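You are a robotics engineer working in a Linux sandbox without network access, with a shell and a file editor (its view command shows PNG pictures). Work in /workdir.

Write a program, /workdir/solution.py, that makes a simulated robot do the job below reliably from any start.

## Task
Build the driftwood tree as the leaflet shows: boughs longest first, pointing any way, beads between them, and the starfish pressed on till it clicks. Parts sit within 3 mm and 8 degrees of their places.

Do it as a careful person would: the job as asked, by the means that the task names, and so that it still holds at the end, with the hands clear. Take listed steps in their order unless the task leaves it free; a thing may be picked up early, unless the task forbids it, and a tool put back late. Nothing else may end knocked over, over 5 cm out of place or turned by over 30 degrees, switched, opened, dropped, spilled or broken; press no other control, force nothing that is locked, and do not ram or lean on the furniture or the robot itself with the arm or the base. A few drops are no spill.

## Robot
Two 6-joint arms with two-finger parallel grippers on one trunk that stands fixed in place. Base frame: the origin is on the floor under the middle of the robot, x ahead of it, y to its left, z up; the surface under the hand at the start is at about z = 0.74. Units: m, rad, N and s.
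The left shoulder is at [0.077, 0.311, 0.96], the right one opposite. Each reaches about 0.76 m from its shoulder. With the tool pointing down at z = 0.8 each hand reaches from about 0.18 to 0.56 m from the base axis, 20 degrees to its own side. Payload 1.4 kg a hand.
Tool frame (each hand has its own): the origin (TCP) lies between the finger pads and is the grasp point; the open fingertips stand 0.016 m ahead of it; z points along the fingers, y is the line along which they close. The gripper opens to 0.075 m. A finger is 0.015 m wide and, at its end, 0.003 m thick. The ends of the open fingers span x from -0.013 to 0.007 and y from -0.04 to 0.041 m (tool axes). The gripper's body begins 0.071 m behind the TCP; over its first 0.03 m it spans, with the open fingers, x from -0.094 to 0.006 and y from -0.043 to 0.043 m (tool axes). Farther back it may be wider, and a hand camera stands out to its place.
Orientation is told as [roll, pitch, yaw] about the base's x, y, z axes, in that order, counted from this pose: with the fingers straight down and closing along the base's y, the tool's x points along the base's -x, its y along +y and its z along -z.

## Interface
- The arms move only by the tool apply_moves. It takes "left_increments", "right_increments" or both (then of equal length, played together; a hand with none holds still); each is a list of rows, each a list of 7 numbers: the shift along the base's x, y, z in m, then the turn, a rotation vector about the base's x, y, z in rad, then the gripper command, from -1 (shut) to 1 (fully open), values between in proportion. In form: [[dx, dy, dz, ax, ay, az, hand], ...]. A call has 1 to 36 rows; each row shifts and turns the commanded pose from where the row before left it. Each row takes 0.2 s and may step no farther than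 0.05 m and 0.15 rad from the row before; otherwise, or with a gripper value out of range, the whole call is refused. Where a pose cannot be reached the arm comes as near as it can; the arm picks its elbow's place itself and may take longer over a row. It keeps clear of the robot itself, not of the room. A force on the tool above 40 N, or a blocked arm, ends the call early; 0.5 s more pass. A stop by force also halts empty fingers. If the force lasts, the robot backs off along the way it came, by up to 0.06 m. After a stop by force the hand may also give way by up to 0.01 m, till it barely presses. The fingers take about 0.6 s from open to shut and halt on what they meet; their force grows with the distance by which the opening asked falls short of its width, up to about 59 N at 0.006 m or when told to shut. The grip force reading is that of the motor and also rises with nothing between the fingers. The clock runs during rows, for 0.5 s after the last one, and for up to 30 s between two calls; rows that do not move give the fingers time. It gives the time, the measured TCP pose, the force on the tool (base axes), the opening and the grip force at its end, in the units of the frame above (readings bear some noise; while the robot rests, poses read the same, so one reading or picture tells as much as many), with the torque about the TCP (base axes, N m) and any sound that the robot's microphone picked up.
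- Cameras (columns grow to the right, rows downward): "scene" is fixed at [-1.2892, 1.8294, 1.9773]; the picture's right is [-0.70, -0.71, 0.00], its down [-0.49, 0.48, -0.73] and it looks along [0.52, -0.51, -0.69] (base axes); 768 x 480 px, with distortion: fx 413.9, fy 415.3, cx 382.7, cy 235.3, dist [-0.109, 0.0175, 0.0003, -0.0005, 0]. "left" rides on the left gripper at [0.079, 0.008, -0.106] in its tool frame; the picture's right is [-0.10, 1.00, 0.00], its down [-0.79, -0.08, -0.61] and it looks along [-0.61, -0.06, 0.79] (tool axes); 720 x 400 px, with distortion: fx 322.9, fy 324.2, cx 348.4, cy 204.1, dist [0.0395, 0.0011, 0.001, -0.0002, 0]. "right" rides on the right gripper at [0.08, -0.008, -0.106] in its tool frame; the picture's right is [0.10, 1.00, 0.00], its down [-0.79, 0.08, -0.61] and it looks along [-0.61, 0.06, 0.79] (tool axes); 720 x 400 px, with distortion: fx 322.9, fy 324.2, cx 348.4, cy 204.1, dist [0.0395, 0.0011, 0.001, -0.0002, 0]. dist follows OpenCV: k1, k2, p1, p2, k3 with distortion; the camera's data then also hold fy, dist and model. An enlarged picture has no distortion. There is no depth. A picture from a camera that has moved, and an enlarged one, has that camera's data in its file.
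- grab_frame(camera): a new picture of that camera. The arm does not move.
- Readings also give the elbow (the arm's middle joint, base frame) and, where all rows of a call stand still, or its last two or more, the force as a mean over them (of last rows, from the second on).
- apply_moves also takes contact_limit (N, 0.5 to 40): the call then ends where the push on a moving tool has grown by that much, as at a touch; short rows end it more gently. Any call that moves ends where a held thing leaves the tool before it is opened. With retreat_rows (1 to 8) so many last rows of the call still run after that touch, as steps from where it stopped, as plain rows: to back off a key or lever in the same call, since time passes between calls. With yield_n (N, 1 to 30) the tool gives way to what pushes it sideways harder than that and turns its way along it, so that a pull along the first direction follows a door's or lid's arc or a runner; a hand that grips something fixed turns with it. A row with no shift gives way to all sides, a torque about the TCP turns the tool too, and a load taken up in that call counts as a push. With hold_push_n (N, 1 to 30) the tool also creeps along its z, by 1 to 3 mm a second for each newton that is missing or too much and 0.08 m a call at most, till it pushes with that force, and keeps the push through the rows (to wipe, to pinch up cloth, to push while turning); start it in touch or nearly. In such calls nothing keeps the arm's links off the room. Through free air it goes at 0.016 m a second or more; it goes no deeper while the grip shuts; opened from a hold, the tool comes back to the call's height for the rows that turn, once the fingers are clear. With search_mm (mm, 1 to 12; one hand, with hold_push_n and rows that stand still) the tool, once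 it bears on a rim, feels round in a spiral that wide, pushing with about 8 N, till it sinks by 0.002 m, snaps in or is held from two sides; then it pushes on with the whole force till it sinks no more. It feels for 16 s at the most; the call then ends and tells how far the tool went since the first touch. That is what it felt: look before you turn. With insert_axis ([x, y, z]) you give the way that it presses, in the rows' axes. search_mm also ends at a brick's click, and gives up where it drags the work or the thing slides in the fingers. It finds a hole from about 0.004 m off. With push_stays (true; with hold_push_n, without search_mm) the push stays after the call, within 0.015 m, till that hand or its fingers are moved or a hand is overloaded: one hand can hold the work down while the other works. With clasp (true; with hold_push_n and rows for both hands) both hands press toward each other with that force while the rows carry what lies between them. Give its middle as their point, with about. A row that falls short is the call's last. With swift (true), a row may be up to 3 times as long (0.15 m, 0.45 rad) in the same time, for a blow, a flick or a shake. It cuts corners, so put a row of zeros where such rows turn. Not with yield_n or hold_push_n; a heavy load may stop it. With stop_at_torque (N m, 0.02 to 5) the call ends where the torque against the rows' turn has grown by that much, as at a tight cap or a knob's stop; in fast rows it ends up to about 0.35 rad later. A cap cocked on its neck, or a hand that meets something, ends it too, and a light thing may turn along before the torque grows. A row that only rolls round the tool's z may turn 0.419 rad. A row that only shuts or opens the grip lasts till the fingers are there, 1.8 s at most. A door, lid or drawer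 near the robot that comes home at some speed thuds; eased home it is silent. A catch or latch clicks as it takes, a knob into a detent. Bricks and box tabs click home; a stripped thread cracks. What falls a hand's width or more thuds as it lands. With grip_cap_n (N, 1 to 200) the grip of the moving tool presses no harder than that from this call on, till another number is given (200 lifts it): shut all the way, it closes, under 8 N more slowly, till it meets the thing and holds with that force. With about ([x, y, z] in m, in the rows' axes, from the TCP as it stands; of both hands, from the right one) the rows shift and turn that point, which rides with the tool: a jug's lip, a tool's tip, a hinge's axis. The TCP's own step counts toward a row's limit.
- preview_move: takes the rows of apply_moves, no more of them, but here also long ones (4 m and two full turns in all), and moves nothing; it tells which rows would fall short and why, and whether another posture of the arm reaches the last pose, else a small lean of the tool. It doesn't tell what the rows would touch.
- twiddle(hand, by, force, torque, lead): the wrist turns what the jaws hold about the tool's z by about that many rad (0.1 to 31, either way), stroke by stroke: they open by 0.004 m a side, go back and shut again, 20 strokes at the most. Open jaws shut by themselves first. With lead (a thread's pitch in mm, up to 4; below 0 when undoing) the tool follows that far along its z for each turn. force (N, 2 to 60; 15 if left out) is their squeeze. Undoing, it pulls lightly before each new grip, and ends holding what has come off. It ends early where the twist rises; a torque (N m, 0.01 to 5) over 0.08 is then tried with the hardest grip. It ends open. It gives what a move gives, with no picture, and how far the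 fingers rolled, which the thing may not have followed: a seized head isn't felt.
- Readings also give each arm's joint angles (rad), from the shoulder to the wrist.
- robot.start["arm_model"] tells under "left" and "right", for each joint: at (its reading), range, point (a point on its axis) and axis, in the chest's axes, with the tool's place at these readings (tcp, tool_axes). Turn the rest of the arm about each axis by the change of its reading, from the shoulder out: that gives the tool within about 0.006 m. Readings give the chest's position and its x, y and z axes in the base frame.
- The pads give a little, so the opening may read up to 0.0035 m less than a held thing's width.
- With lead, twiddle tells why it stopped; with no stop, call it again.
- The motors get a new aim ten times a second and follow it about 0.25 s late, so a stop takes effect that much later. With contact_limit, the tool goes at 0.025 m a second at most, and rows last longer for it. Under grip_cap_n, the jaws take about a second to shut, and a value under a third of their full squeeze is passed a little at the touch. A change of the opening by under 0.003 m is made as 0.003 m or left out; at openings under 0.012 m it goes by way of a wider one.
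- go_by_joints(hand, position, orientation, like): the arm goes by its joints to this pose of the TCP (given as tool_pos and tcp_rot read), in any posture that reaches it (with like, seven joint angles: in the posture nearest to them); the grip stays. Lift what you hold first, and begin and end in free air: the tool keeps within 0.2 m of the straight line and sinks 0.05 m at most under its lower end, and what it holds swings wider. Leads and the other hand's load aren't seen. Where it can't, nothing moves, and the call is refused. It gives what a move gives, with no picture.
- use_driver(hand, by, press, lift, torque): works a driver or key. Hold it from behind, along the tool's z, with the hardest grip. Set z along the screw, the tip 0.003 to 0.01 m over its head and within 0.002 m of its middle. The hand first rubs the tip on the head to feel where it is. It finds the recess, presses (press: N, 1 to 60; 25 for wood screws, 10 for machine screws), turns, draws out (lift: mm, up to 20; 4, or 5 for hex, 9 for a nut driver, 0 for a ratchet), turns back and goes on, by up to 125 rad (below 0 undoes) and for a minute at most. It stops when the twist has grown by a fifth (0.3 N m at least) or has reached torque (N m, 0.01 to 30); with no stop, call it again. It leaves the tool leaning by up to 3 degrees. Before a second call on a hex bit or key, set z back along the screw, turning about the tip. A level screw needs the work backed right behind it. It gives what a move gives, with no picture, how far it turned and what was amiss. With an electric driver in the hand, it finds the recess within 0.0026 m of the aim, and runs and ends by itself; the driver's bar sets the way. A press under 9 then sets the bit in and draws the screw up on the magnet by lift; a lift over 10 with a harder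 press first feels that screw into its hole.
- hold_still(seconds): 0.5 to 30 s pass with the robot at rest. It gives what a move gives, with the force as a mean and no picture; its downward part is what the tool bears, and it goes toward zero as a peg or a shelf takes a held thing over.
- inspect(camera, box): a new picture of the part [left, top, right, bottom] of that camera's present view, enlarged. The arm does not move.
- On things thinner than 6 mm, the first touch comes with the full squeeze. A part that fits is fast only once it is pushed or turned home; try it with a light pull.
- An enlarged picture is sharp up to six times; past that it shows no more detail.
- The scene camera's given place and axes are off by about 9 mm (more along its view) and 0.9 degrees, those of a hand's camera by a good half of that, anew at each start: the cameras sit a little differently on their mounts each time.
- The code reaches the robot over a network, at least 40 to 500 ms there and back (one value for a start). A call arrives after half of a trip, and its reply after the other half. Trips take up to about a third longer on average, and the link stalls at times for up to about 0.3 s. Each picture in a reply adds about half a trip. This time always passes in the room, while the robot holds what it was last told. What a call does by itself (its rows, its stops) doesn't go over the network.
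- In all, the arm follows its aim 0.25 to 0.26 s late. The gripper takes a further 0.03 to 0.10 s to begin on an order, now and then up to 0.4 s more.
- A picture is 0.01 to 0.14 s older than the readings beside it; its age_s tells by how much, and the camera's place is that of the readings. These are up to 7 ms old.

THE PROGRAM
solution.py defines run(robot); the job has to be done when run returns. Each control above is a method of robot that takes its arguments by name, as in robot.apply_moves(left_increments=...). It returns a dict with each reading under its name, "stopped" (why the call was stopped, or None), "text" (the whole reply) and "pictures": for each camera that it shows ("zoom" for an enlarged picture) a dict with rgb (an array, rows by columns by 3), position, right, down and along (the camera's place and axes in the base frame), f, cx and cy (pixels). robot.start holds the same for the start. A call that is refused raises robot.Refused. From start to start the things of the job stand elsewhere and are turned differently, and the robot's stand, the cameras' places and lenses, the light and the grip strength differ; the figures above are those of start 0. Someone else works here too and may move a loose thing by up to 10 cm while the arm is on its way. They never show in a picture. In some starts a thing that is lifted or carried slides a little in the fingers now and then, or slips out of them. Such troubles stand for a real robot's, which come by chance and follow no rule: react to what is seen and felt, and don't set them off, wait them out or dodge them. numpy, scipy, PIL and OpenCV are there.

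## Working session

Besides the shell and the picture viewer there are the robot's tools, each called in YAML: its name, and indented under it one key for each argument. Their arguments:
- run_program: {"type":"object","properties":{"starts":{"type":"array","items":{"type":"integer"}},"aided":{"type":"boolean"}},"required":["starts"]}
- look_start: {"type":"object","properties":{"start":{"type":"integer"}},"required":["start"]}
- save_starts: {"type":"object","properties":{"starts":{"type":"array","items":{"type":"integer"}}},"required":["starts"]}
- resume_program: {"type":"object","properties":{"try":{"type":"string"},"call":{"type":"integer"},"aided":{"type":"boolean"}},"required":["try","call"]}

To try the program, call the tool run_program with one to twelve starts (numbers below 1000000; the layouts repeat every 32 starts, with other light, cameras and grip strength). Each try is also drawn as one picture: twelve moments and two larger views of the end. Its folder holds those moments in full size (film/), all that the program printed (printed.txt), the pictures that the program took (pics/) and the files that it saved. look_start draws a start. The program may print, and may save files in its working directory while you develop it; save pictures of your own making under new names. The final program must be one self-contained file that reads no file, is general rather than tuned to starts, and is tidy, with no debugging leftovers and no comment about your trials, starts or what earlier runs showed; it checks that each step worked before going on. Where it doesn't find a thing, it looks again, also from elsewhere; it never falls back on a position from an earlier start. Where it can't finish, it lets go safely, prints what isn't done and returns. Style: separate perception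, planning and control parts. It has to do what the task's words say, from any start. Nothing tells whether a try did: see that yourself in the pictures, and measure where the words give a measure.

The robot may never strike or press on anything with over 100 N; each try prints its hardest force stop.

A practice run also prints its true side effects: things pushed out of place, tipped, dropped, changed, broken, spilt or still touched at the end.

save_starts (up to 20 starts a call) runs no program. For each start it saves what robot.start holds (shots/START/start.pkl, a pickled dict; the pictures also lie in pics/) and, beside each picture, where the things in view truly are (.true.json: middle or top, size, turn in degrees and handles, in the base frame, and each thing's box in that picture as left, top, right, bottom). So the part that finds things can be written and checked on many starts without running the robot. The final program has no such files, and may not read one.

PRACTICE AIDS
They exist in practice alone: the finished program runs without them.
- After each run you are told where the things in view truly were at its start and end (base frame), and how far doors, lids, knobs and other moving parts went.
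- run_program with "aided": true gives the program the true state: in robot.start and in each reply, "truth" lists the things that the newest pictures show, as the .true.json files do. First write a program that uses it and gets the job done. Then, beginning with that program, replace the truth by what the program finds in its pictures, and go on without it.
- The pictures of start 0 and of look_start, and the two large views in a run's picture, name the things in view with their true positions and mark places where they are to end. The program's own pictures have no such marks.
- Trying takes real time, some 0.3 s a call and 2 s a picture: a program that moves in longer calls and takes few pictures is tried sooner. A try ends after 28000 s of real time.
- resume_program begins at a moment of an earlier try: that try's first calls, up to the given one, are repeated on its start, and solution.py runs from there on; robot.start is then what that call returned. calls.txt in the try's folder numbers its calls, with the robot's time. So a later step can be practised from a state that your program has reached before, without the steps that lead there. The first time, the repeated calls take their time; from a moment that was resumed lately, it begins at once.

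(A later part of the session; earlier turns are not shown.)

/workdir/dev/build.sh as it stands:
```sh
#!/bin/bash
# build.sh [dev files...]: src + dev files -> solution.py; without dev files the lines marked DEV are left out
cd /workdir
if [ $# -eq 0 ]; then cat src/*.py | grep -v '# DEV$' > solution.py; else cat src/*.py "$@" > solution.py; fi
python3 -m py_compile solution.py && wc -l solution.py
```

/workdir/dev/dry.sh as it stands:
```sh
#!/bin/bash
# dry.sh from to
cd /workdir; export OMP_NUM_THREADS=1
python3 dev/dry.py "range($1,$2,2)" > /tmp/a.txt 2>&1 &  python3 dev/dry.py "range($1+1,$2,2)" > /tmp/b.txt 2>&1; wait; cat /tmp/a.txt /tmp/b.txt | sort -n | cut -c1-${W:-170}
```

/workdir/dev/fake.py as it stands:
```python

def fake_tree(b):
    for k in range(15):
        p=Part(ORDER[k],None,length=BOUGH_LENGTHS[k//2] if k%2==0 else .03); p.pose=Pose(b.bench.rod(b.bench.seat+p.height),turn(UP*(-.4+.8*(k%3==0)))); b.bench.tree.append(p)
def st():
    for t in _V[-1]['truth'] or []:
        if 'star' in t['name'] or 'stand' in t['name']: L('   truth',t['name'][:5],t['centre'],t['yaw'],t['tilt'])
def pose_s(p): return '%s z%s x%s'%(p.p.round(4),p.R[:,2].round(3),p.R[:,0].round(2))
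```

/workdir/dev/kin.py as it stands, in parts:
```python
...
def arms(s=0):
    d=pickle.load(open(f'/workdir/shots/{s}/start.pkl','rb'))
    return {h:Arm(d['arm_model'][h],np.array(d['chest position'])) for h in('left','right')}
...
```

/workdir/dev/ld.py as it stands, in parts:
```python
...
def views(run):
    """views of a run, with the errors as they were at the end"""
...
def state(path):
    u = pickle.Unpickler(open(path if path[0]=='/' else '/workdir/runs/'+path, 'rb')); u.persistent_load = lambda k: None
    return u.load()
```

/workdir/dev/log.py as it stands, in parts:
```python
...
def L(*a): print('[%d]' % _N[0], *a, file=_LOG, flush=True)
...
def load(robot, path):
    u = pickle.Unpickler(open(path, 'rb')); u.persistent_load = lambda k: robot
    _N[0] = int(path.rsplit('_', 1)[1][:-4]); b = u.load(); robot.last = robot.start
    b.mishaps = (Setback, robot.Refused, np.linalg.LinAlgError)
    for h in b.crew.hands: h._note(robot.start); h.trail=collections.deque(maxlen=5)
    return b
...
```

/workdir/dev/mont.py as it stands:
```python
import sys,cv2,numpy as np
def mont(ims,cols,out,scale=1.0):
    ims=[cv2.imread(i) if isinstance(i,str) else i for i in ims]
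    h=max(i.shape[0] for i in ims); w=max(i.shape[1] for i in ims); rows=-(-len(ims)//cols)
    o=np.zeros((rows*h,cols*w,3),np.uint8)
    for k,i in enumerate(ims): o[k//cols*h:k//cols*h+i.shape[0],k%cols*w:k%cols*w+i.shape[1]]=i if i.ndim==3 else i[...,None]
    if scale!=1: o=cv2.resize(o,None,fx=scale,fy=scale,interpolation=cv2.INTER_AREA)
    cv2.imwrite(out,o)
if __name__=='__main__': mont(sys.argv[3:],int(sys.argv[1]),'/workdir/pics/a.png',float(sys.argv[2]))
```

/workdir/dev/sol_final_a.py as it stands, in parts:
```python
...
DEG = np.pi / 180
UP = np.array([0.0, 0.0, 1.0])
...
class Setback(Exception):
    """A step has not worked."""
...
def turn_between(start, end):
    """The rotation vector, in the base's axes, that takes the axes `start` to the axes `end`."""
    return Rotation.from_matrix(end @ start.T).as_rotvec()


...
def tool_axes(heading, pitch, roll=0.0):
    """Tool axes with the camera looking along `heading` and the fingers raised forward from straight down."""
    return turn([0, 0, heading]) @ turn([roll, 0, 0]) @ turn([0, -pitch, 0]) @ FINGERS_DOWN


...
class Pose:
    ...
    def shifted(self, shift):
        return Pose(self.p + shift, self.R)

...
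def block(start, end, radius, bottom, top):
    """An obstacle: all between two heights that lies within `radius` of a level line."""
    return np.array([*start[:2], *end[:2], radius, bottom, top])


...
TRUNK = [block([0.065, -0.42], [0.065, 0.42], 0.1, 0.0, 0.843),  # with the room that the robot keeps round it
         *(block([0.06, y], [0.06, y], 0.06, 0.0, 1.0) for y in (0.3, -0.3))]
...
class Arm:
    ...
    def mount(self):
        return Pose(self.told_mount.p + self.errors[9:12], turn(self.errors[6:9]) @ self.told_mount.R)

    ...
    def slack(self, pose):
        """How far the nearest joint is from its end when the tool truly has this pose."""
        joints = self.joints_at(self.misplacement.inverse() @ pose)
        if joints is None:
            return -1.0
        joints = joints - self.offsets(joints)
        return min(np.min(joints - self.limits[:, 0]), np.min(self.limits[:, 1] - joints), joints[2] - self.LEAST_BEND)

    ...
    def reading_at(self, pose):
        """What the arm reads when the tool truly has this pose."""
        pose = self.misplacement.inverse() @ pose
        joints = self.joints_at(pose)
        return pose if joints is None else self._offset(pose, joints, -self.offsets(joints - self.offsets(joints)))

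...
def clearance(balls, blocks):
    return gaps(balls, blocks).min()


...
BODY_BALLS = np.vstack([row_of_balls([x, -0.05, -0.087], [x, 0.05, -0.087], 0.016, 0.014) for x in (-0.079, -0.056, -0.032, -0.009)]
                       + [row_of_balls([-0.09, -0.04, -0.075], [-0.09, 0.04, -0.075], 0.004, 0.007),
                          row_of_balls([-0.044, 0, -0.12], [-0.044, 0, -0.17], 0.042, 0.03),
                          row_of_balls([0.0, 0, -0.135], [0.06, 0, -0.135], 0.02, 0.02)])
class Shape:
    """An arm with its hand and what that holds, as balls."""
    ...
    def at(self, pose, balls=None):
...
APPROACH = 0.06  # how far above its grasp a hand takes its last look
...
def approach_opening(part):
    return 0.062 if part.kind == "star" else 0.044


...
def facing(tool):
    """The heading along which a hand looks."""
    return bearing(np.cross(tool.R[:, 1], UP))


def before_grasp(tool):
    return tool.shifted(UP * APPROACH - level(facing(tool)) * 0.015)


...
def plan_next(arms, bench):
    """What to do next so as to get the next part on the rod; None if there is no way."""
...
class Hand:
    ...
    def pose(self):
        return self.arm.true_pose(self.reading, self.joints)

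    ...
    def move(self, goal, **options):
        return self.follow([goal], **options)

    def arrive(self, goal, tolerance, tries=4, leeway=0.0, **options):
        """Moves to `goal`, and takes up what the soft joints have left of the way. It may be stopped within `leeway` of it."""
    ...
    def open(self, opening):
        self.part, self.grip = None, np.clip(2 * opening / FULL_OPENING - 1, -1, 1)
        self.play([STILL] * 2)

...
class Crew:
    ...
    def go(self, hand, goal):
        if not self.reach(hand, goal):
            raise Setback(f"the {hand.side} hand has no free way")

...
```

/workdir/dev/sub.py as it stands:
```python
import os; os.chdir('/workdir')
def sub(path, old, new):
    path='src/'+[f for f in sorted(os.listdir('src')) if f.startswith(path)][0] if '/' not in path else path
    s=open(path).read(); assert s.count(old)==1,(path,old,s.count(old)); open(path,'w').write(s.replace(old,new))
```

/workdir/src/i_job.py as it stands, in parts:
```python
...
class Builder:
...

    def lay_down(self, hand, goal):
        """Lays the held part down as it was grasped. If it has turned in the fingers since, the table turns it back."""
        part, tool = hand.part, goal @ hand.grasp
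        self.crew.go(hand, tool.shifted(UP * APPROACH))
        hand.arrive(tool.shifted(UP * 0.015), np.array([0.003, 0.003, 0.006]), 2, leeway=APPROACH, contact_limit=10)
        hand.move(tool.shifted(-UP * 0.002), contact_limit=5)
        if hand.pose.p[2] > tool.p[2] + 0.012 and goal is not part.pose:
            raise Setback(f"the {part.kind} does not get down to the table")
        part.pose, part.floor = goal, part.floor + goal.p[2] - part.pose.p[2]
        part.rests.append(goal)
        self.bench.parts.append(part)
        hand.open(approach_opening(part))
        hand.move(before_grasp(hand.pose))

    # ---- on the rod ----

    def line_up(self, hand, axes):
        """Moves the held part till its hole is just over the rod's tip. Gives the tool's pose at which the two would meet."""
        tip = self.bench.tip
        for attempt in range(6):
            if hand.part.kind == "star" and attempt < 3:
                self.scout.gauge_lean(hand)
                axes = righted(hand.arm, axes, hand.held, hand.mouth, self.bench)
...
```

```bash
cd /workdir; P=runs/054_start23/pics; ls $P | grep png | tail -48 | tr '\n' ' '; python3 dev/mont.py 4 0.45 $(ls $P/*zoom.png | tail -36 | head -16)
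```

```text
534_zoom.png 546_zoom.png 549_zoom.png 551_zoom.png 553_zoom.png 560_zoom.png 563_zoom.png 565_zoom.png 575_zoom.png 578_zoom.png 580_zoom.png 582_zoom.png 589_zoom.png 592_zoom.png 594_zoom.png 613_zoom.png 615_zoom.png 617_zoom.png 620_zoom.png 622_zoom.png 624_zoom.png 626_zoom.png 630_zoom.png 632_zoom.png 648_zoom.png 650_zoom.png 652_zoom.png 655_zoom.png 657_zoom.png 675_zoom.png 677_zoom.png 679_zoom.png 682_zoom.png 684_zoom.png 703_zoom.png 705_zoom.png 707_zoom.png 710_zoom.png 712_zoom.png 728_zoom.png 730_zoom.png 732_zoom.png 735_zoom.png 737_zoom.png 748_zoom.png 750_zoom.png 752_zoom.png 758_zoom.png 
```

View /workdir/pics/a.png

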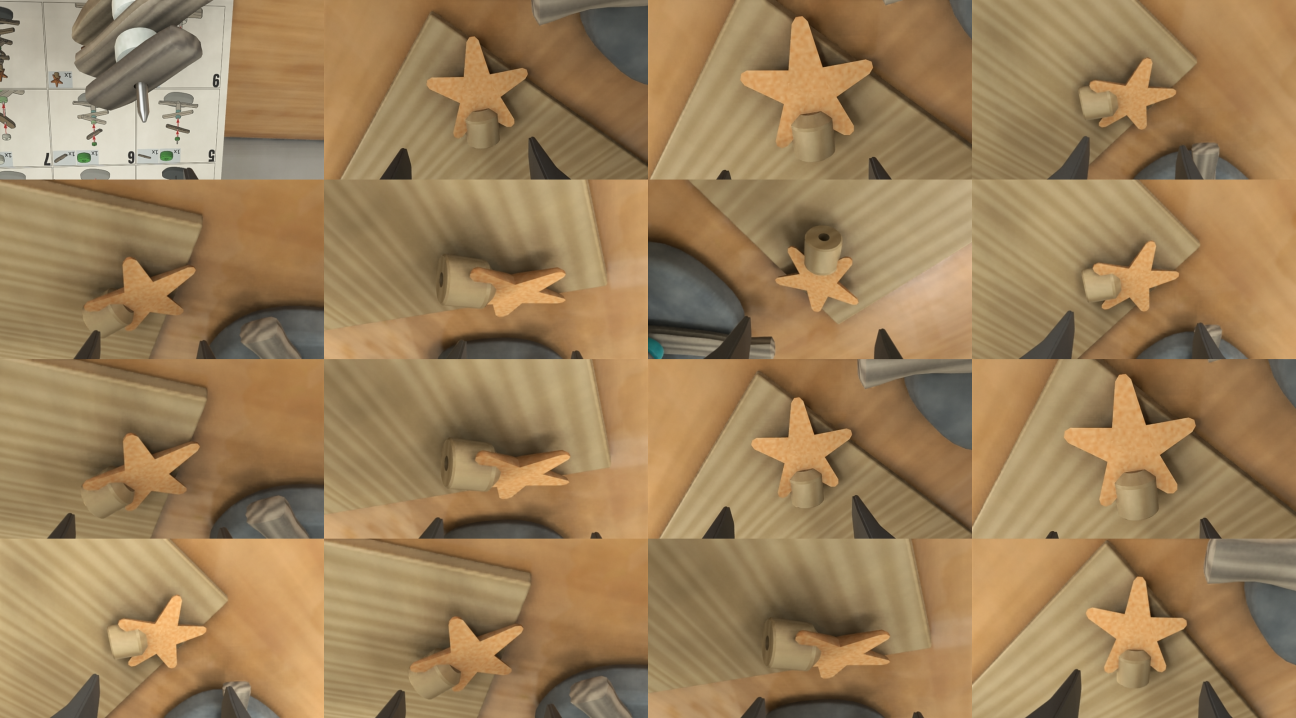

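```bash
cd /workdir; dev/build.sh dev/fake.py dev/log.py
```

```text
2291 solution.py
```

run_program:
  starts: [23,20]
  aided: true

```text
start 23: the program ran to its end; ended at 1975 s after 688 calls; force stops 0; side effects: none; picture: runs/055_start23/film.png
truly, at the start (base frame, m): driftwood bough middle [0.488, -0.224, 0.755], turned 4.0 degrees; teal glass bead middle [0.451, 0.265, 0.754], turned -94.0 degrees; driftwood bough middle [0.469, 0.438, 0.755], turned -6.0 degrees; teal glass bead middle [0.411, -0.169, 0.754], turned -88.0 degrees; driftwood bough middle [0.487, 0.32, 0.755], turned -3.0 degrees; teal glass bead middle [0.375, 0.387, 0.754], turned -94.0 degrees; driftwood bough middle [0.519, -0.107, 0.755], turned 4.0 degrees; green glass bead middle [0.398, -0.112, 0.754], turned -88.0 degrees; driftwood bough middle [0.531, -0.164, 0.755], turned 0.0 degrees; green glass bead middle [0.367, 0.329, 0.754], turned -94.0 degrees; driftwood bough middle [0.519, 0.376, 0.755], turned -3.0 degrees; white glass bead middle [0.414, 0.388, 0.754], turned 3.0 degrees; driftwood bough middle [0.543, -0.048, 0.755], turned 4.0 degrees; white glass bead middle [0.386, 0.27, 0.754], turned -94.0 degrees; driftwood bough middle [0.528, 0.259, 0.755], turned -6.0 degrees; starfish topper middle [0.41, -0.042, 0.756], turned -137.0 degrees
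truly, at the end (base frame, m): driftwood bough middle [0.458, 0.095, 0.777], turned 49.0 degrees; teal glass bead middle [0.458, 0.095, 0.816], turned -118.0 degrees; driftwood bough middle [0.458, 0.095, 0.803], turned -26.0 degrees; teal glass bead middle [0.458, 0.094, 0.841], turned -66.0 degrees; driftwood bough middle [0.458, 0.095, 0.829], turned -28.0 degrees; teal glass bead middle [0.458, 0.094, 0.79], turned -139.0 degrees; driftwood bough middle [0.459, 0.095, 0.854], turned -30.0 degrees; green glass bead middle [0.458, 0.096, 0.893], turned -71.0 degrees; driftwood bough middle [0.458, 0.095, 0.88], turned 47.0 degrees; green glass bead middle [0.458, 0.095, 0.867], turned -129.0 degrees; driftwood bough middle [0.458, 0.094, 0.906], turned -26.0 degrees; white glass bead middle [0.458, 0.094, 0.945], turned -41.0 degrees; white glass bead middle [0.458, 0.094, 0.919], turned -116.0 degrees; driftwood bough middle [0.458, 0.095, 0.958], turned -29.0 degrees; starfish topper middle [0.458, 0.095, 1.003], turned 47.0 degrees; left driftwood board middle [0.462, 0.351, 0.744], turned -94.0 degrees
With 15 parts on the rod: the star does not get down to the table.
With 15 parts on the rod: the star does not get down to the table.
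With 15 parts on the rod: the star does not get down to the table.
With 15 parts on the rod: the star does not get down to the table.
The tree is built, and the starfish has clicked home.

start 20: the program ran to its end; ended at 1897 s after 631 calls; force stops 0; side effects: none; picture: runs/055_start20/film.png
truly, at the start (base frame, m): driftwood bough middle [0.568, -0.291, 0.755], turned 0.0 degrees; teal glass bead middle [0.554, 0.206, 0.754], turned -90.0 degrees; driftwood bough middle [0.558, 0.38, 0.755], turned -2.0 degrees; teal glass bead middle [0.495, -0.231, 0.754], turned -92.0 degrees; driftwood bough middle [0.586, 0.265, 0.755], turned 1.0 degrees; teal glass bead middle [0.468, 0.322, 0.754], turned -90.0 degrees; driftwood bough middle [0.608, -0.177, 0.755], turned 0.0 degrees; green glass bead middle [0.487, -0.172, 0.754], turned -92.0 degrees; driftwood bough middle [0.615, -0.234, 0.755], turned -4.0 degrees; green glass bead middle [0.465, 0.264, 0.754], turned -90.0 degrees; driftwood bough middle [0.613, 0.323, 0.755], turned 1.0 degrees; white glass bead middle [0.523, 0.322, 0.754], turned -90.0 degrees; driftwood bough middle [0.636, -0.12, 0.755], turned 0.0 degrees; white glass bead middle [0.489, 0.206, 0.754], turned -90.0 degrees; driftwood bough middle [0.631, 0.207, 0.755], turned -2.0 degrees; starfish topper middle [0.422, -0.085, 0.748], turned -54.0 degrees
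truly, at the end (base frame, m): driftwood bough middle [0.558, 0.045, 0.777], turned 38.0 degrees; teal glass bead middle [0.558, 0.045, 0.816], turned -105.0 degrees; driftwood bough middle [0.558, 0.045, 0.803], turned -26.0 degrees; teal glass bead middle [0.558, 0.045, 0.841], turned -77.0 degrees; driftwood bough middle [0.558, 0.045, 0.829], turned -29.0 degrees; teal glass bead middle [0.558, 0.045, 0.79], turned -139.0 degrees; driftwood bough middle [0.558, 0.045, 0.854], turned 32.0 degrees; green glass bead middle [0.558, 0.045, 0.867], turned -64.0 degrees; driftwood bough middle [0.558, 0.045, 0.88], turned 33.0 degrees; green glass bead middle [0.558, 0.045, 0.893], turned -110.0 degrees; driftwood bough middle [0.557, 0.045, 0.906], turned -25.0 degrees; white glass bead middle [0.558, 0.045, 0.945], turned -120.0 degrees; driftwood bough middle [0.557, 0.045, 0.932], turned -24.0 degrees; white glass bead middle [0.558, 0.044, 0.919], turned -103.0 degrees; driftwood bough middle [0.558, 0.045, 0.958], turned -26.0 degrees; starfish topper middle [0.558, 0.044, 1.003], turned 64.0 degrees
With 7 parts on the rod: the green is not where it was.
The tree is built, and the starfish has clicked home.
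```

```bash
cd /workdir; cp dev/sol_final_a.py solution.py; grep -B5 "SETBACK" runs/055_start23/log.txt | cut -c1-330 | head -40; grep "plan 15" runs/055_start23/log.txt
```

```text
[526]  mv l 14 _send/take d [ 0.   0.6 59.7] p [0.4223, -0.0561, 0.8244] F [-0.6, 0.4, -0.6] w 0.0421 12.4
[527]  mv l 29 _send/_travel/reach d [-176.2   62.3   -4.1] p [0.248, 0.0065, 0.8245] F [0.8, -1.3, -0.6] w 0.0421 12.1
[528]  mv l 13 _send/arrive d [ -2.   -0.8 -49. ] p [0.246, 0.0046, 0.7821] F [0.0, -0.4, -0.9] w 0.0421 11.8
[529]  mv l 6 _send/arrive d [-0.   1.1 -6.6] p [0.246, 0.0046, 0.7821] F [-0.2, 0.6, -0.4] w 0.0421 12.3
[530]  mv l 9 _send/lay_down d [ -0.1   1.  -23.6] p [0.246, 0.0046, 0.7821] F [-0.5, -0.1, 0.1] w 0.0421 11.7 left hand out of reach, approached as far as the arm can: row 3 (row 3: the arm would meet the robot's body; short by 0.004 m and 0.0 rad)
[530] SETBACK the star does not get down to the table
--
[556]  mv l 14 _send/take d [ 0.   0.6 59.7] p [0.4219, -0.0557, 0.825] F [0.7, 0.0, -0.3] w 0.0424 14.5
[557]  mv l 29 _send/_travel/reach d [-176.    61.7   -4.7] p [0.2472, 0.006, 0.8232] F [0.9, -1.2, -0.8] w 0.0424 14.6
[558]  mv l 12 _send/arrive d [ -1.5  -0.4 -47.8] p [0.2458, 0.0034, 0.7837] F [-0.5, 0.0, 1.1] w 0.0424 14.4
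[559]  mv l 6 _send/arrive d [-0.1  2.2 -8.3] p [0.2458, 0.0035, 0.7837] F [-0.1, -0.1, 0.3] w 0.0424 14.2
[560]  mv l 9 _send/lay_down d [ -0.2   1.9 -25.2] p [0.2458, 0.0035, 0.7837] F [-0.5, 0.9, 0.0] w 0.0424 14.6 left hand out of reach, approached as far as the arm can: row 3 (row 3: the arm would meet the robot's body; short by 0.004 m and 0.0 rad)
[560] SETBACK the star does not get down to the table
--
[583]  mv r 14 _send/take d [ 0.3 -0.4 59.8] p [0.4234, -0.0486, 0.823] F [-1.5, -0.2, -0.4] w 0.0421 13.6
[584]  mv r 36 _send/_travel/reach d [-122.3   98.4   -1.5] p [0.3029, 0.051, 0.8266] F [-0.2, -2.1, -0.5] w 0.0421 13.9
[585]  mv r 16 _send/_travel/reach d [-62.5  70.9   2.7] p [0.2409, 0.1208, 0.829] F [-0.1, -0.6, -0.3] w 0.0421 13.9
[586]  mv r 13 _send/arrive d [ -2.7   0.3 -49.7] p [0.2391, 0.1208, 0.801] F [0.9, 1.8, -0.7] w 0.0421 13.8 right hand out of reach, approached as far as the arm can: row 7 (row 7: the arm would meet the robot's body; short by 0.003 m and 0.0 rad)
[587]  mv r 11 _send/lay_down d [ -1.    0.5 -38.6] p [0.2389, 0.1211, 0.8008] F [0.4, -0.4, 0.0] w 0.0421 13.8 right hand out of reach, approached as far as the arm can: row 3 (row 3: the arm would meet the robot's body; short by 0.004 m and 0.0 rad)
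[587] SETBACK the star does not get down to the table
--
[608]  mv r 14 _send/take d [ 0.3 -0.4 59.8] p [0.4221, -0.0464, 0.8215] F [-0.6, -0.2, -1.6] w 0.0424 13.6
[609]  mv r 36 _send/_travel/reach d [-119.4   95.6    1. ] p [0.305, 0.0494, 0.8284] F [-0.8, -0.5, -1.5] w 0.0424 13.7
[610]  mv r 16 _send/_travel/reach d [-64.4  71.7   1.9] p [0.2402, 0.1203, 0.8297] F [0.1, -0.1, -0.5] w 0.0424 13.5
[611]  mv r 13 _send/arrive d [ -2.3   1.  -50.1] p [0.2396, 0.1225, 0.801] F [0.1, -1.2, -0.5] w 0.0424 13.6 right hand out of reach, approached as far as the arm can: row 8 (row 8: the arm would meet the robot's body; short by 0.005 m and 0.0 rad)
[612]  mv r 11 _send/lay_down d [ -1.9  -1.  -38.3] p [0.2396, 0.1225, 0.8009] F [-0.5, 0.5, -0.5] w 0.0424 14.1 right hand out of reach, approached as far as the arm can: row 3 (row 3: the arm would meet the robot's body; short by 0.004 m and 0.0 rad)
[612] SETBACK the star does not get down to the table
[516] plan 15 star 0.030 [ 0.3974 -0.0392  0.7556] left False [ 0.007  0.    -0.024]
[543] plan 15 star 0.030 [ 0.3968 -0.0393  0.7557] left False [ 0.007  0.    -0.024]
[572] plan 15 star 0.030 [ 0.3993 -0.0379  0.7542] right False [ 0.0073  0.     -0.024 ]
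[599] plan 15 star 0.030 [ 0.3995 -0.0377  0.7544] right False [ 0.007  0.    -0.024]
[624] plan 15 star 0.030 [ 0.3985 -0.0365  0.754 ] right False [ 0.0073  0.     -0.0255]
[648] plan 15 star 0.030 [0.291  0.1003 0.748 ] left True [ 0.009  0.    -0.028]
```

```bash
cd /workdir; ls runs/055_start23; cat dev/t42.py | cut -c1-220 | head -30; grep -ln preview_move dev/*.py | head; grep -h "preview" dev/e2[23].py dev/e19.py 2>/dev/null | cut -c1-260 | head -5
python3 - <<'E'
exec(open('/workdir/dev/ld.py').read()); L=lambda *a:None
exec(open('/workdir/dev/fake.py').read())
import glob
b=state(glob.glob('/workdir/runs/055_start23/state_*.pkl')[0]); fake_tree(b); bench=b.bench
V=views('055_start23')
star=[p for p in bench.parts if p.kind=='star'][0]; bench.parts=[star]; print(star.pose.p,star.pose.R[:,2],star.pose.R[:,0])
for k in range(4):
    plan=plan_next(b.crew.arms,bench); tool=plan.goal@plan.grasp; r=plan.arm.reading_at(tool); sh=Shape(plan.arm,.064)
    balls=sh.at(r,sh.body); g=[clearance(balls[i:i+1],TRUNK) for i in range(len(balls))]; i=np.argmin(g)
    print(plan.arm.side,'reading',r.p,'facing %.0f'%(facing(r)/DEG),'z',r.R[:,2],'clear %.4f'%min(g),i,len(sh.body),balls[i],'cam',r@plan.arm.told_mount.p, 'est cam',r@plan.arm.mount.p)
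    star.failures+=[(plan.arm,tool)]*2
E
```

```text
calls.txt
film
film.png
log.pkl
log.txt
pics
printed.txt
solution.py
state_66.pkl
exec(open('/workdir/dev/ld.py').read())
D=[(s,[Pose(*p) for p in ps],r,w) for s,ps,r,w in pickle.load(open('dev/map.pkl','rb'))]
st=pickle.load(open('shots/0/start.pkl','rb')); arms={s:Arm(st,s) for s in SIDES}
def body(P): 
    return [block([P[0]-0.03,-P[1]],[P[0]-0.03,P[1]],0.03,0,P[2]),block([P[0]-0.13,-P[1]+.07],[P[0]-0.13,P[1]-.07],0.1,0,P[2]), block([0.06,0.3],[0.06,0.3],P[3],0,P[4]), block([0.06,-0.3],[0.06,-0.3],P[3],0,P[4])]
def body(P): 
    return [block([P[0]-0.1,-P[1]],[P[0]-0.1,P[1]],0.1,0,P[2]), block([0.06,0.3],[0.06,0.3],P[3],0,P[4]), block([0.06,-0.3],[0.06,-0.3],P[3],0,P[4])]
S=[]
for side,poses,row,why in D:
    if row<1: continue
    a=arms[side]; sh=Shape(a); hit='body' in why
    if not hit and row<len(poses): continue
    p=poses[min(row,len(poses)-1)]
    if (p@a.told_mount.p)[2]<0.77 or p.p[0]<0.22: continue
    S.append((hit,sh.at(p,sh.body),sh.at(poses[row-1],sh.body),p,a))
for P in ([0.165,0.42,0.84,0.06,1.0],[0.165,0.42,0.845,0.07,1.0],[0.17,0.42,0.845,0.07,1.0],[0.16,0.42,0.845,0.07,1.0],[0.16,0.45,0.845,0.07,1.0],[0.16,0.4,0.845,0.07,1.0]):
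    B=body(P)
    f=np.array([clearance(s[1],B) for s in S if s[0]]); l=np.array([clearance(s[2],B) for s in S if s[0]]); o=np.array([clearance(s[1],B) for s in S if not s[0]])
    print(P,'first bad',np.percentile(f,[5,25,50,75,95,100])*1e3,'last ok',np.percentile(l,[5,50,95])*1e3,'free but barred',(o<0.006).sum(),len(o))
B=body([0.16,0.42,0.845,0.07,1.0])
for hit,a,b,p,arm in S:
    g=gaps(b,B)
    if g.min()<-0.015 or hit and gaps(a,B).min()>0.004: print(hit,'%.3f'%g.min(),g.argmin(),p.p.round(3),(p@arm.told_mount.p).round(3),round(facing(p)/DEG),round(np.degrees(np.arccos(-p.R[2,2]))))
[ 0.3958 -0.0401  0.7569] [-0.6352  0.7109 -0.302 ] [-0.1287  0.2881  0.9489]
right reading [0.2338 0.0389 0.767 ] facing -1 z [ 0.1309  0.1403 -0.9814] clear 0.0052 57 58 [0.1334 0.0216 0.8722 0.024 ] cam [0.1407 0.0201 0.8595] est cam [0.1406 0.0231 0.8654]
right reading [ 0.2354 -0.0326  0.7661] facing -1 z [ 0.1348  0.1343 -0.9817] clear 0.0041 57 58 [ 0.1346 -0.0492  0.8711  0.024 ] cam [ 0.1419 -0.0508  0.8584] est cam [ 0.1417 -0.0477  0.8643]
right reading [0.2369 0.0527 0.7677] facing -31 z [ 0.1613  0.0724 -0.9843] clear 0.0086 57 58 [0.1437 0.0862 0.8756 0.024 ] cam [0.149  0.0814 0.8627] est cam [0.1505 0.084  0.8686]
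right reading [ 0.2385 -0.0186  0.7668] facing -31 z [ 0.1651  0.0665 -0.984 ] clear 0.0072 57 58 [0.1449 0.0155 0.8742 0.024 ] cam [0.1502 0.0106 0.8613] est cam [0.1517 0.0133 0.8673]
```

```bash
cd /workdir; grep -ln "preview" dev/*.py | tr '\n' ' '; f=$(grep -ln "map.pkl" dev/e*.py | head -1); echo $f; grep -n "preview" -B6 -A6 $f | cut -c1-240 | head -30; sed -n 1,43p dev/log.py | cut -c1-200
```

```text
# ---- development tail ----
import pickle, sys, time, traceback
np.set_printoptions(linewidth=220, suppress=True, precision=4)
_V = []; _LOG = open('log.txt', 'w'); _N = [0]; _T0 = time.process_time()
def L(*a): print('[%d]' % _N[0], *a, file=_LOG, flush=True)
def _who(k=2):
    f = sys._getframe(k); o = []
    while f and len(o) < 5:
        if f.f_code.co_name not in ('<listcomp>', '<genexpr>', '<lambda>'): o.append(f.f_code.co_name)
        f = f.f_back
    return o
class _Rec:
    def __init__(s, r): s.r = r; s.start = r.start; s.Refused = r.Refused; s.last = None
    def __getattr__(s, n):
        def f(**kw):
            r = getattr(s.r, n)(**kw); _N[0] += 1; s.last = r
            if n == 'apply_moves':
                k = 'left' if 'left_increments' in kw else 'right'; rows = np.array(kw[k + '_increments'])
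                odd = [l[:170] for l in r['text'].split('\n') if not l.startswith(('stops so far', 'clock', 'left_', 'right_', 'chest', 'left joints', 'right joints', 'truth')) and l.strip()]
                L(' mv', k[0], len(rows), '/'.join(w for w in _who() if w not in ('play', 'follow', 'move'))[:40], 'd', (rows[:, :3].sum(0) * 1e3).round(1), 'p', r[k + '_tool_pos'], 'F', r[k + '_conta
            return r
        return f
_look = Hand.look
def _lk(self, points=None):
    v = _look(self, points); r = self.robot.last; v.n = len(_V)
    _V.append(dict(side=self.side, who=_who(), call=_N[0], pic={a: b for a, b in r['pictures']['zoom'].items() if a != 'rgb'}, joints=v.joints, opening=v.opening, errors=self.arm.errors.copy(), arm=se
    L(' pic', v.n, self.side[0], '/'.join(_who()[:3]))
    return v
Hand.look = _lk
import types
_m = types.ModuleType('sol'); sys.modules['sol'] = _m
for _k, _v in list(globals().items()):
    if isinstance(_v, type) and _v.__module__ == Pose.__module__ and _v is not Pose: _v.__module__ = 'sol'; setattr(_m, _k, _v)
Pose.__module__ = 'sol'; _m.Pose = Pose
class _P(pickle.Pickler):
    def persistent_id(s, o): return 'robot' if isinstance(o, _Rec) else None
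def save(b):
    m = b.mishaps; b.mishaps = None
    with open('state_%d.pkl' % _N[0], 'wb') as f: _P(f).dump(b)
    b.mishaps = m
    L('saved', _N[0])
```

```bash
cd /workdir; cat > dev/e25.py <<'E'

def dev_run(robot):
    b=load(robot,'/workdir/runs/055_start23/state_66.pkl'); fake_tree(b); bench=b.bench; rnd=np.random.default_rng(0); out=[]
    while len(out)<260:
        hand=b.crew.hands[rnd.integers(2)]; arm=hand.arm; sense=1 if hand.side=='left' else -1
        R=tool_axes(rnd.uniform(-100,100)*DEG,rnd.uniform(-15,42)*DEG,rnd.uniform(-14,14)*DEG)
        goal=Pose(np.array([rnd.uniform(.2,.33),sense*rnd.uniform(-.16,.36),.76]),R); sh=Shape(arm,.05)
        if arm.slack(goal)<3*DEG or arm.slack(goal.shifted(UP*.1))<3*DEG: continue
        c=clearance(sh.at(arm.reading_at(goal),sh.body),TRUNK)
        if not -.01<c<.025: continue
        poses=[hand.reading]+[arm.reading_at(goal.shifted(UP*z)) for z in (.1,0)]
        rows=[[*map(float,np.r_[q.p-p.p,turn_between(p.R,q.R)]),1.0] for p,q in zip(poses,poses[1:])]
        r=robot.preview_move(**{hand.side+'_increments':rows})
        if len(out)<1: L(list(r))
        out.append((hand.side,poses[-1].p,poses[-1].R,c,r['text'])); L('%.1f'%(c*1e3),hand.side,r['text'][:400].replace('\n',' | '))
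    pickle.dump(out,open('prev.pkl','wb'))
E
dev/build.sh dev/fake.py dev/e25.py dev/log.py
```

```text
2307 solution.py
```

resume_program:
  try: "055_start23"
  call: 66

```text
start 23: the program ran to its end; ended at 208 s after 260 calls; force stops 0; side effects: none; picture: runs/056_start23/film.png
truly, at the start (base frame, m): driftwood bough middle [0.488, -0.224, 0.755], turned 4.0 degrees; teal glass bead middle [0.451, 0.265, 0.754], turned -94.0 degrees; driftwood bough middle [0.469, 0.438, 0.755], turned -6.0 degrees; teal glass bead middle [0.411, -0.169, 0.754], turned -88.0 degrees; driftwood bough middle [0.487, 0.32, 0.755], turned -3.0 degrees; teal glass bead middle [0.375, 0.387, 0.754], turned -94.0 degrees; driftwood bough middle [0.519, -0.107, 0.755], turned 4.0 degrees; green glass bead middle [0.398, -0.112, 0.754], turned -88.0 degrees; driftwood bough middle [0.531, -0.164, 0.755], turned 0.0 degrees; green glass bead middle [0.367, 0.329, 0.754], turned -94.0 degrees; driftwood bough middle [0.519, 0.376, 0.755], turned -3.0 degrees; white glass bead middle [0.414, 0.388, 0.754], turned 3.0 degrees; driftwood bough middle [0.543, -0.048, 0.755], turned 4.0 degrees; white glass bead middle [0.386, 0.27, 0.754], turned -94.0 degrees; driftwood bough middle [0.528, 0.259, 0.755], turned -6.0 degrees; starfish topper middle [0.41, -0.042, 0.756], turned -137.0 degrees
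truly, at the end (base frame, m): driftwood bough middle [0.488, -0.224, 0.755], turned 4.0 degrees; teal glass bead middle [0.451, 0.265, 0.754], turned -94.0 degrees; driftwood bough middle [0.469, 0.438, 0.755], turned -6.0 degrees; teal glass bead middle [0.411, -0.169, 0.754], turned -88.0 degrees; driftwood bough middle [0.487, 0.32, 0.755], turned -3.0 degrees; teal glass bead middle [0.375, 0.387, 0.754], turned -94.0 degrees; driftwood bough middle [0.519, -0.107, 0.755], turned 4.0 degrees; green glass bead middle [0.398, -0.112, 0.754], turned -88.0 degrees; driftwood bough middle [0.531, -0.164, 0.755], turned 0.0 degrees; green glass bead middle [0.367, 0.329, 0.754], turned -94.0 degrees; driftwood bough middle [0.519, 0.376, 0.755], turned -3.0 degrees; white glass bead middle [0.414, 0.388, 0.754], turned 3.0 degrees; driftwood bough middle [0.543, -0.048, 0.755], turned 4.0 degrees; white glass bead middle [0.386, 0.27, 0.754], turned -94.0 degrees; driftwood bough middle [0.528, 0.259, 0.755], turned -6.0 degrees; starfish topper middle [0.41, -0.042, 0.756], turned -137.0 degrees
```

```bash
cd /workdir; cp dev/sol_final_a.py solution.py; head -12 runs/056_start23/log.txt | cut -c1-460; grep -c . runs/056_start23/log.txt; cat runs/056_start23/calls.txt | tail -3
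```

```text
[67] ['stopped', 'text', 'every row is in reach', 'pictures']
[67] 21.6 right every row is in reach
[68] 18.0 right every row is in reach
[69] 10.2 left every row is in reach
[70] -7.7 right right hand would fall short: row 2 (row 2: the arm would meet the robot's body; short by 0.011 m and 0.0 rad; no clear posture reaches the last pose from here; it does with the tool turned by [-0.209, 0.122, -0.087] rad about the base axes)
[71] -4.2 right right hand would fall short: row 2 (row 2: the arm would meet the robot's body; short by 0.053 m and 0.0 rad; no clear posture reaches the last pose from here; it does with the tool turned by [-0.14, 0.227, 0.0] rad about the base axes)
[72] 14.6 left every row is in reach
[73] -4.0 right right hand would fall short: row 2 (row 2: the arm would meet the robot's body; short by 0.064 m and 0.0 rad; no clear posture reaches the last pose from here; it does with the tool turned by [-0.175, 0.192, 0.0] rad about the base axes)
[74] -0.5 left every row is in reach
[75] -7.5 right right hand would fall short: row 2 (row 2: the arm would meet the robot's body; short by 0.055 m and 0.0 rad; no clear posture reaches the last pose from here; it does with the tool turned by [-0.209, 0.052, -0.157] rad about the base axes)
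[76] 0.6 left left hand would fall short: row 2 (row 2: the arm would meet the robot's body; short by 0.053 m and 0.0 rad; no clear posture reaches the last pose from here; it does with the tool turned by [-0.244, 0.105, -0.035] rad about the base axes)
[77] 14.0 right every row is in reach
262
324 207.9 s preview_move
325 208.1 s preview_move
326 208.3 s preview_move
```

```bash
cd /workdir; cat > dev/t61.py <<'E'
exec(open('/workdir/dev/ld.py').read())
D=pickle.load(open('/workdir/runs/056_start23/prev.pkl','rb')); b=state('055_start23/state_66.pkl'); arms={a.side:a for a in b.crew.arms}
D=[d for d in D if 'row 1' not in d[4]]; bad=np.array(["robot's body" in d[4] for d in D]); other=[d[4][:120] for d in D if 'fall short' in d[4] and "robot's body" not in d[4]]
print(len(D),bad.sum(),len(other),other[:2])
c=np.array([d[3] for d in D]); print('est mount: refused up to',np.sort(c[bad])[-8:]*1e3,'allowed from',np.sort(c[~bad])[:8]*1e3)
def cl(d,off,r,front,top):
    a=arms[d[0]]; pose=Pose(d[1],d[2]); sh=Shape(a); body=np.vstack([BODY_BALLS,*[[*(a.told_mount@np.array(o)),r] for o in off]])
    return clearance(sh.at(pose,body),[block([front-.1,-.42],[front-.1,.42],.1,0,top),*TRUNK[1:]])
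res=[]
for off in ([[0,0,-.01]],[[0,0,-.015]],[[0,0,-.005]],[[x,0,-.01] for x in(-.01,.01)],[[x,y,z] for x in(-.012,.012) for y in(-.012,.012) for z in(-.018,-.003)]):
  for r in ((.024,.03) if len(off)<8 else (.01,.014)):
    for front,top in ((.165,.843),(.17,.843),(.16,.843),(.165,.835),(.165,.85)):
        c=np.array([cl(d,off,r,front,top) for d in D]); t=c[bad].max(); res.append(((c[~bad]<t).sum(),round(t*1e3,1),len(off),off[0],r,front,top))
for x in sorted(res)[:6]: print(x)
print([x for x in res if x[2:]==(1,[0,0,-.01],.024,.165,.843)])
E
python3 dev/t61.py
```

```text
259 41 0 []
est mount: refused up to [-1.5725 -1.444   0.3453  0.5918  0.7699  0.9288  1.5411  3.0934] allowed from [-8.4976 -7.681  -6.6624 -6.432  -5.9215 -4.6137 -4.0074 -3.7802]
(np.int64(39), np.float64(-0.7), 1, [0, 0, -0.01], 0.024, 0.17, 0.843)
(np.int64(44), np.float64(-0.7), 1, [0, 0, -0.005], 0.024, 0.17, 0.843)
(np.int64(45), np.float64(3.1), 1, [0, 0, -0.015], 0.024, 0.165, 0.843)
(np.int64(46), np.float64(3.1), 1, [0, 0, -0.01], 0.024, 0.165, 0.843)
(np.int64(47), np.float64(-0.7), 8, [-0.012, -0.012, -0.018], 0.01, 0.17, 0.843)
(np.int64(49), np.float64(0.6), 1, [0, 0, -0.015], 0.024, 0.165, 0.85)
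[(np.int64(46), np.float64(3.1), 1, [0, 0, -0.01], 0.024, 0.165, 0.843)]
```

```bash
cd /workdir; python3 - <<'E'
exec(open('/workdir/dev/sub.py').read())
s=open('/workdir/src/i_job.py').read(); a=s.index('    def lay_down('); b=s.index('    # ---- on the rod ----')
print(s[a:b])
new='''    def set_down(self, hand, goal):
        """Lowers the held part as it was grasped; if it has turned in the fingers since, the table turns it back.
        Tells whether it has got down."""
        tool = goal @ hand.grasp
        self.crew.go(hand, tool.shifted(UP * APPROACH))
        hand.arrive(tool.shifted(UP * 0.015), np.array([0.003, 0.003, 0.006]), 2, leeway=APPROACH, contact_limit=10)
        hand.move(tool.shifted(-UP * 0.002), contact_limit=5)
        return hand.pose.p[2] < tool.p[2] + 0.012

    def lay_down(self, hand, goal):
        part, is_put_back = hand.part, goal is hand.part.pose
        is_down = self.set_down(hand, goal)
        if not is_down and "robot's body" in hand.reply["text"]:
            goal = goal.shifted([0.012, 0, 0])
            is_down = self.set_down(hand, goal)
        if not (is_down or is_put_back):
            raise Setback(f"the {part.kind} does not get down to the table")
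        part.pose, part.floor = goal, part.floor + goal.p[2] - part.pose.p[2]
        part.rests.append(goal)
        self.bench.parts.append(part)
        hand.open(approach_opening(part))
        hand.move(before_grasp(hand.pose))

'''
open('/workdir/src/i_job.py','w').write(s[:a]+new+s[b:])
E
ls runs/054_start20/pics/*zoom.png | sed 's/.*\///; s/_zoom.png//' | sort -n | sed -n 30,52p | tr '\n' ' '; python3 dev/mont.py 4 0.45 $(ls runs/054_start20/pics/*zoom.png | sort -V | sed -n 33,44p)
```

```text
    def lay_down(self, hand, goal):
        """Lays the held part down as it was grasped. If it has turned in the fingers since, the table turns it back."""
        part, tool = hand.part, goal @ hand.grasp
        self.crew.go(hand, tool.shifted(UP * APPROACH))
        hand.arrive(tool.shifted(UP * 0.015), np.array([0.003, 0.003, 0.006]), 2, leeway=APPROACH, contact_limit=10)
        hand.move(tool.shifted(-UP * 0.002), contact_limit=5)
        if hand.pose.p[2] > tool.p[2] + 0.012 and goal is not part.pose:
            raise Setback(f"the {part.kind} does not get down to the table")
        part.pose, part.floor = goal, part.floor + goal.p[2] - part.pose.p[2]
        part.rests.append(goal)
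        self.bench.parts.append(part)
        hand.open(approach_opening(part))
        hand.move(before_grasp(hand.pose))


078 080 083 088 090 092 096 098 113 116 118 120 123 125 127 129 139 142 146 148 150 153 155 
```

View /workdir/pics/a.png

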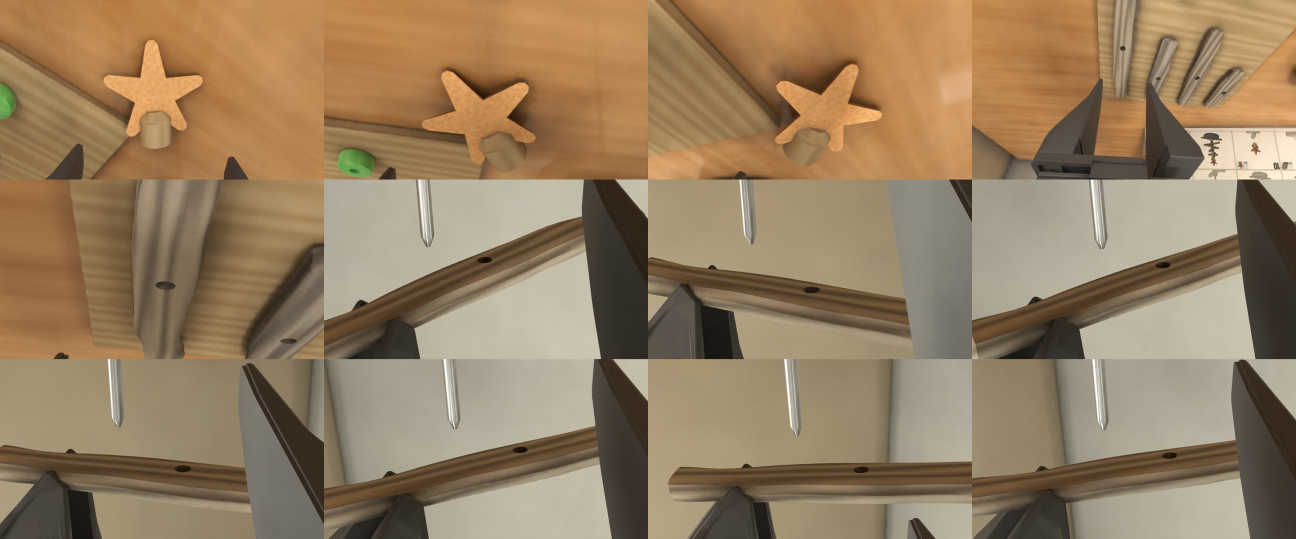

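```bash
cd /workdir; grep -A32 "plan 0" runs/055_start20/log.txt | grep "plan\|gauge \|offset" | cut -c1-170 | head; grep -A40 "plan 0" runs/048_start72/log.txt | grep "plan\|SETB\|offset" | cut -c1-170 | head -4; python3 dev/mont.py 3 0.6 $(ls runs/054_start20/pics/*zoom.png | sort -V | sed -n '43p;53,60p')
```

```text
[72] plan 0 bough 0.200 [ 0.5613 -0.2932  0.762 ] right True [-0.038  -0.      0.0038]
[90]   gauge left hd -17 tip off [ 0.7  0.2 -1.5] way [-0.5  0.3 14.6] m -1.6 -1.0
[92]   gauge left hd -87 tip off [-1.1 -1.  -2.9] way [-0.5  0.4 14.8] m 0.2 -0.2
[92] offset [-0.7987  2.2069 13.6673]
[72] plan 0 bough 0.200 [ 0.4582 -0.289   0.762 ] right True [-0.0478 -0.      0.0042]
[144] plan 0 bough 0.200 [ 0.4926 -0.2873  0.762 ] right True [-0.0478 -0.      0.0042]
[161] offset [ 0.8374 -0.0285 14.0497]
```

View /workdir/pics/a.png

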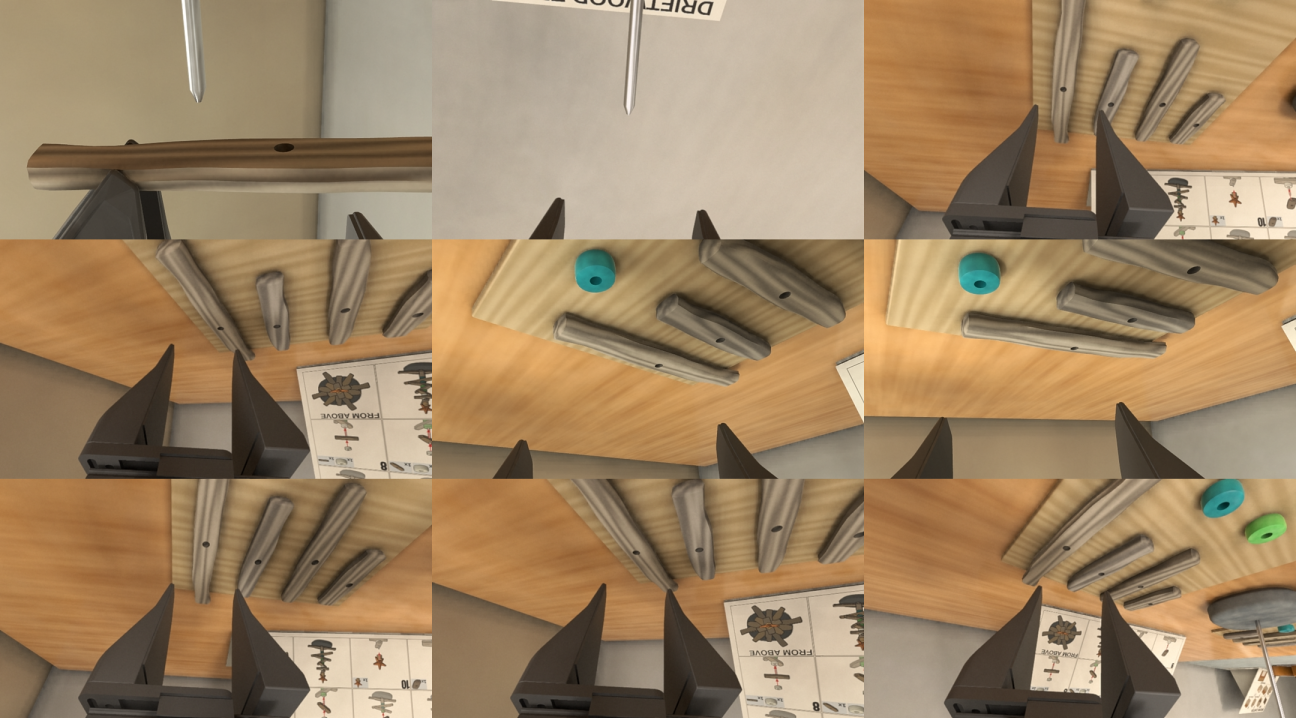

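```bash
cd /workdir; timeout 560 dev/dry.sh 0 6 | tail; dev/build.sh dev/fake.py dev/log.py
```

```text
0 OK 34 31s (relay star@15) lean0
1 OK 34 34s (relay star@15) lean0
2 OK 34 32s (relay star@15) lean0
3 OK 34 34s (relay star@15) lean0
4 OK 34 29s lean0
5 OK 36 27s lean0
2300 solution.py
```

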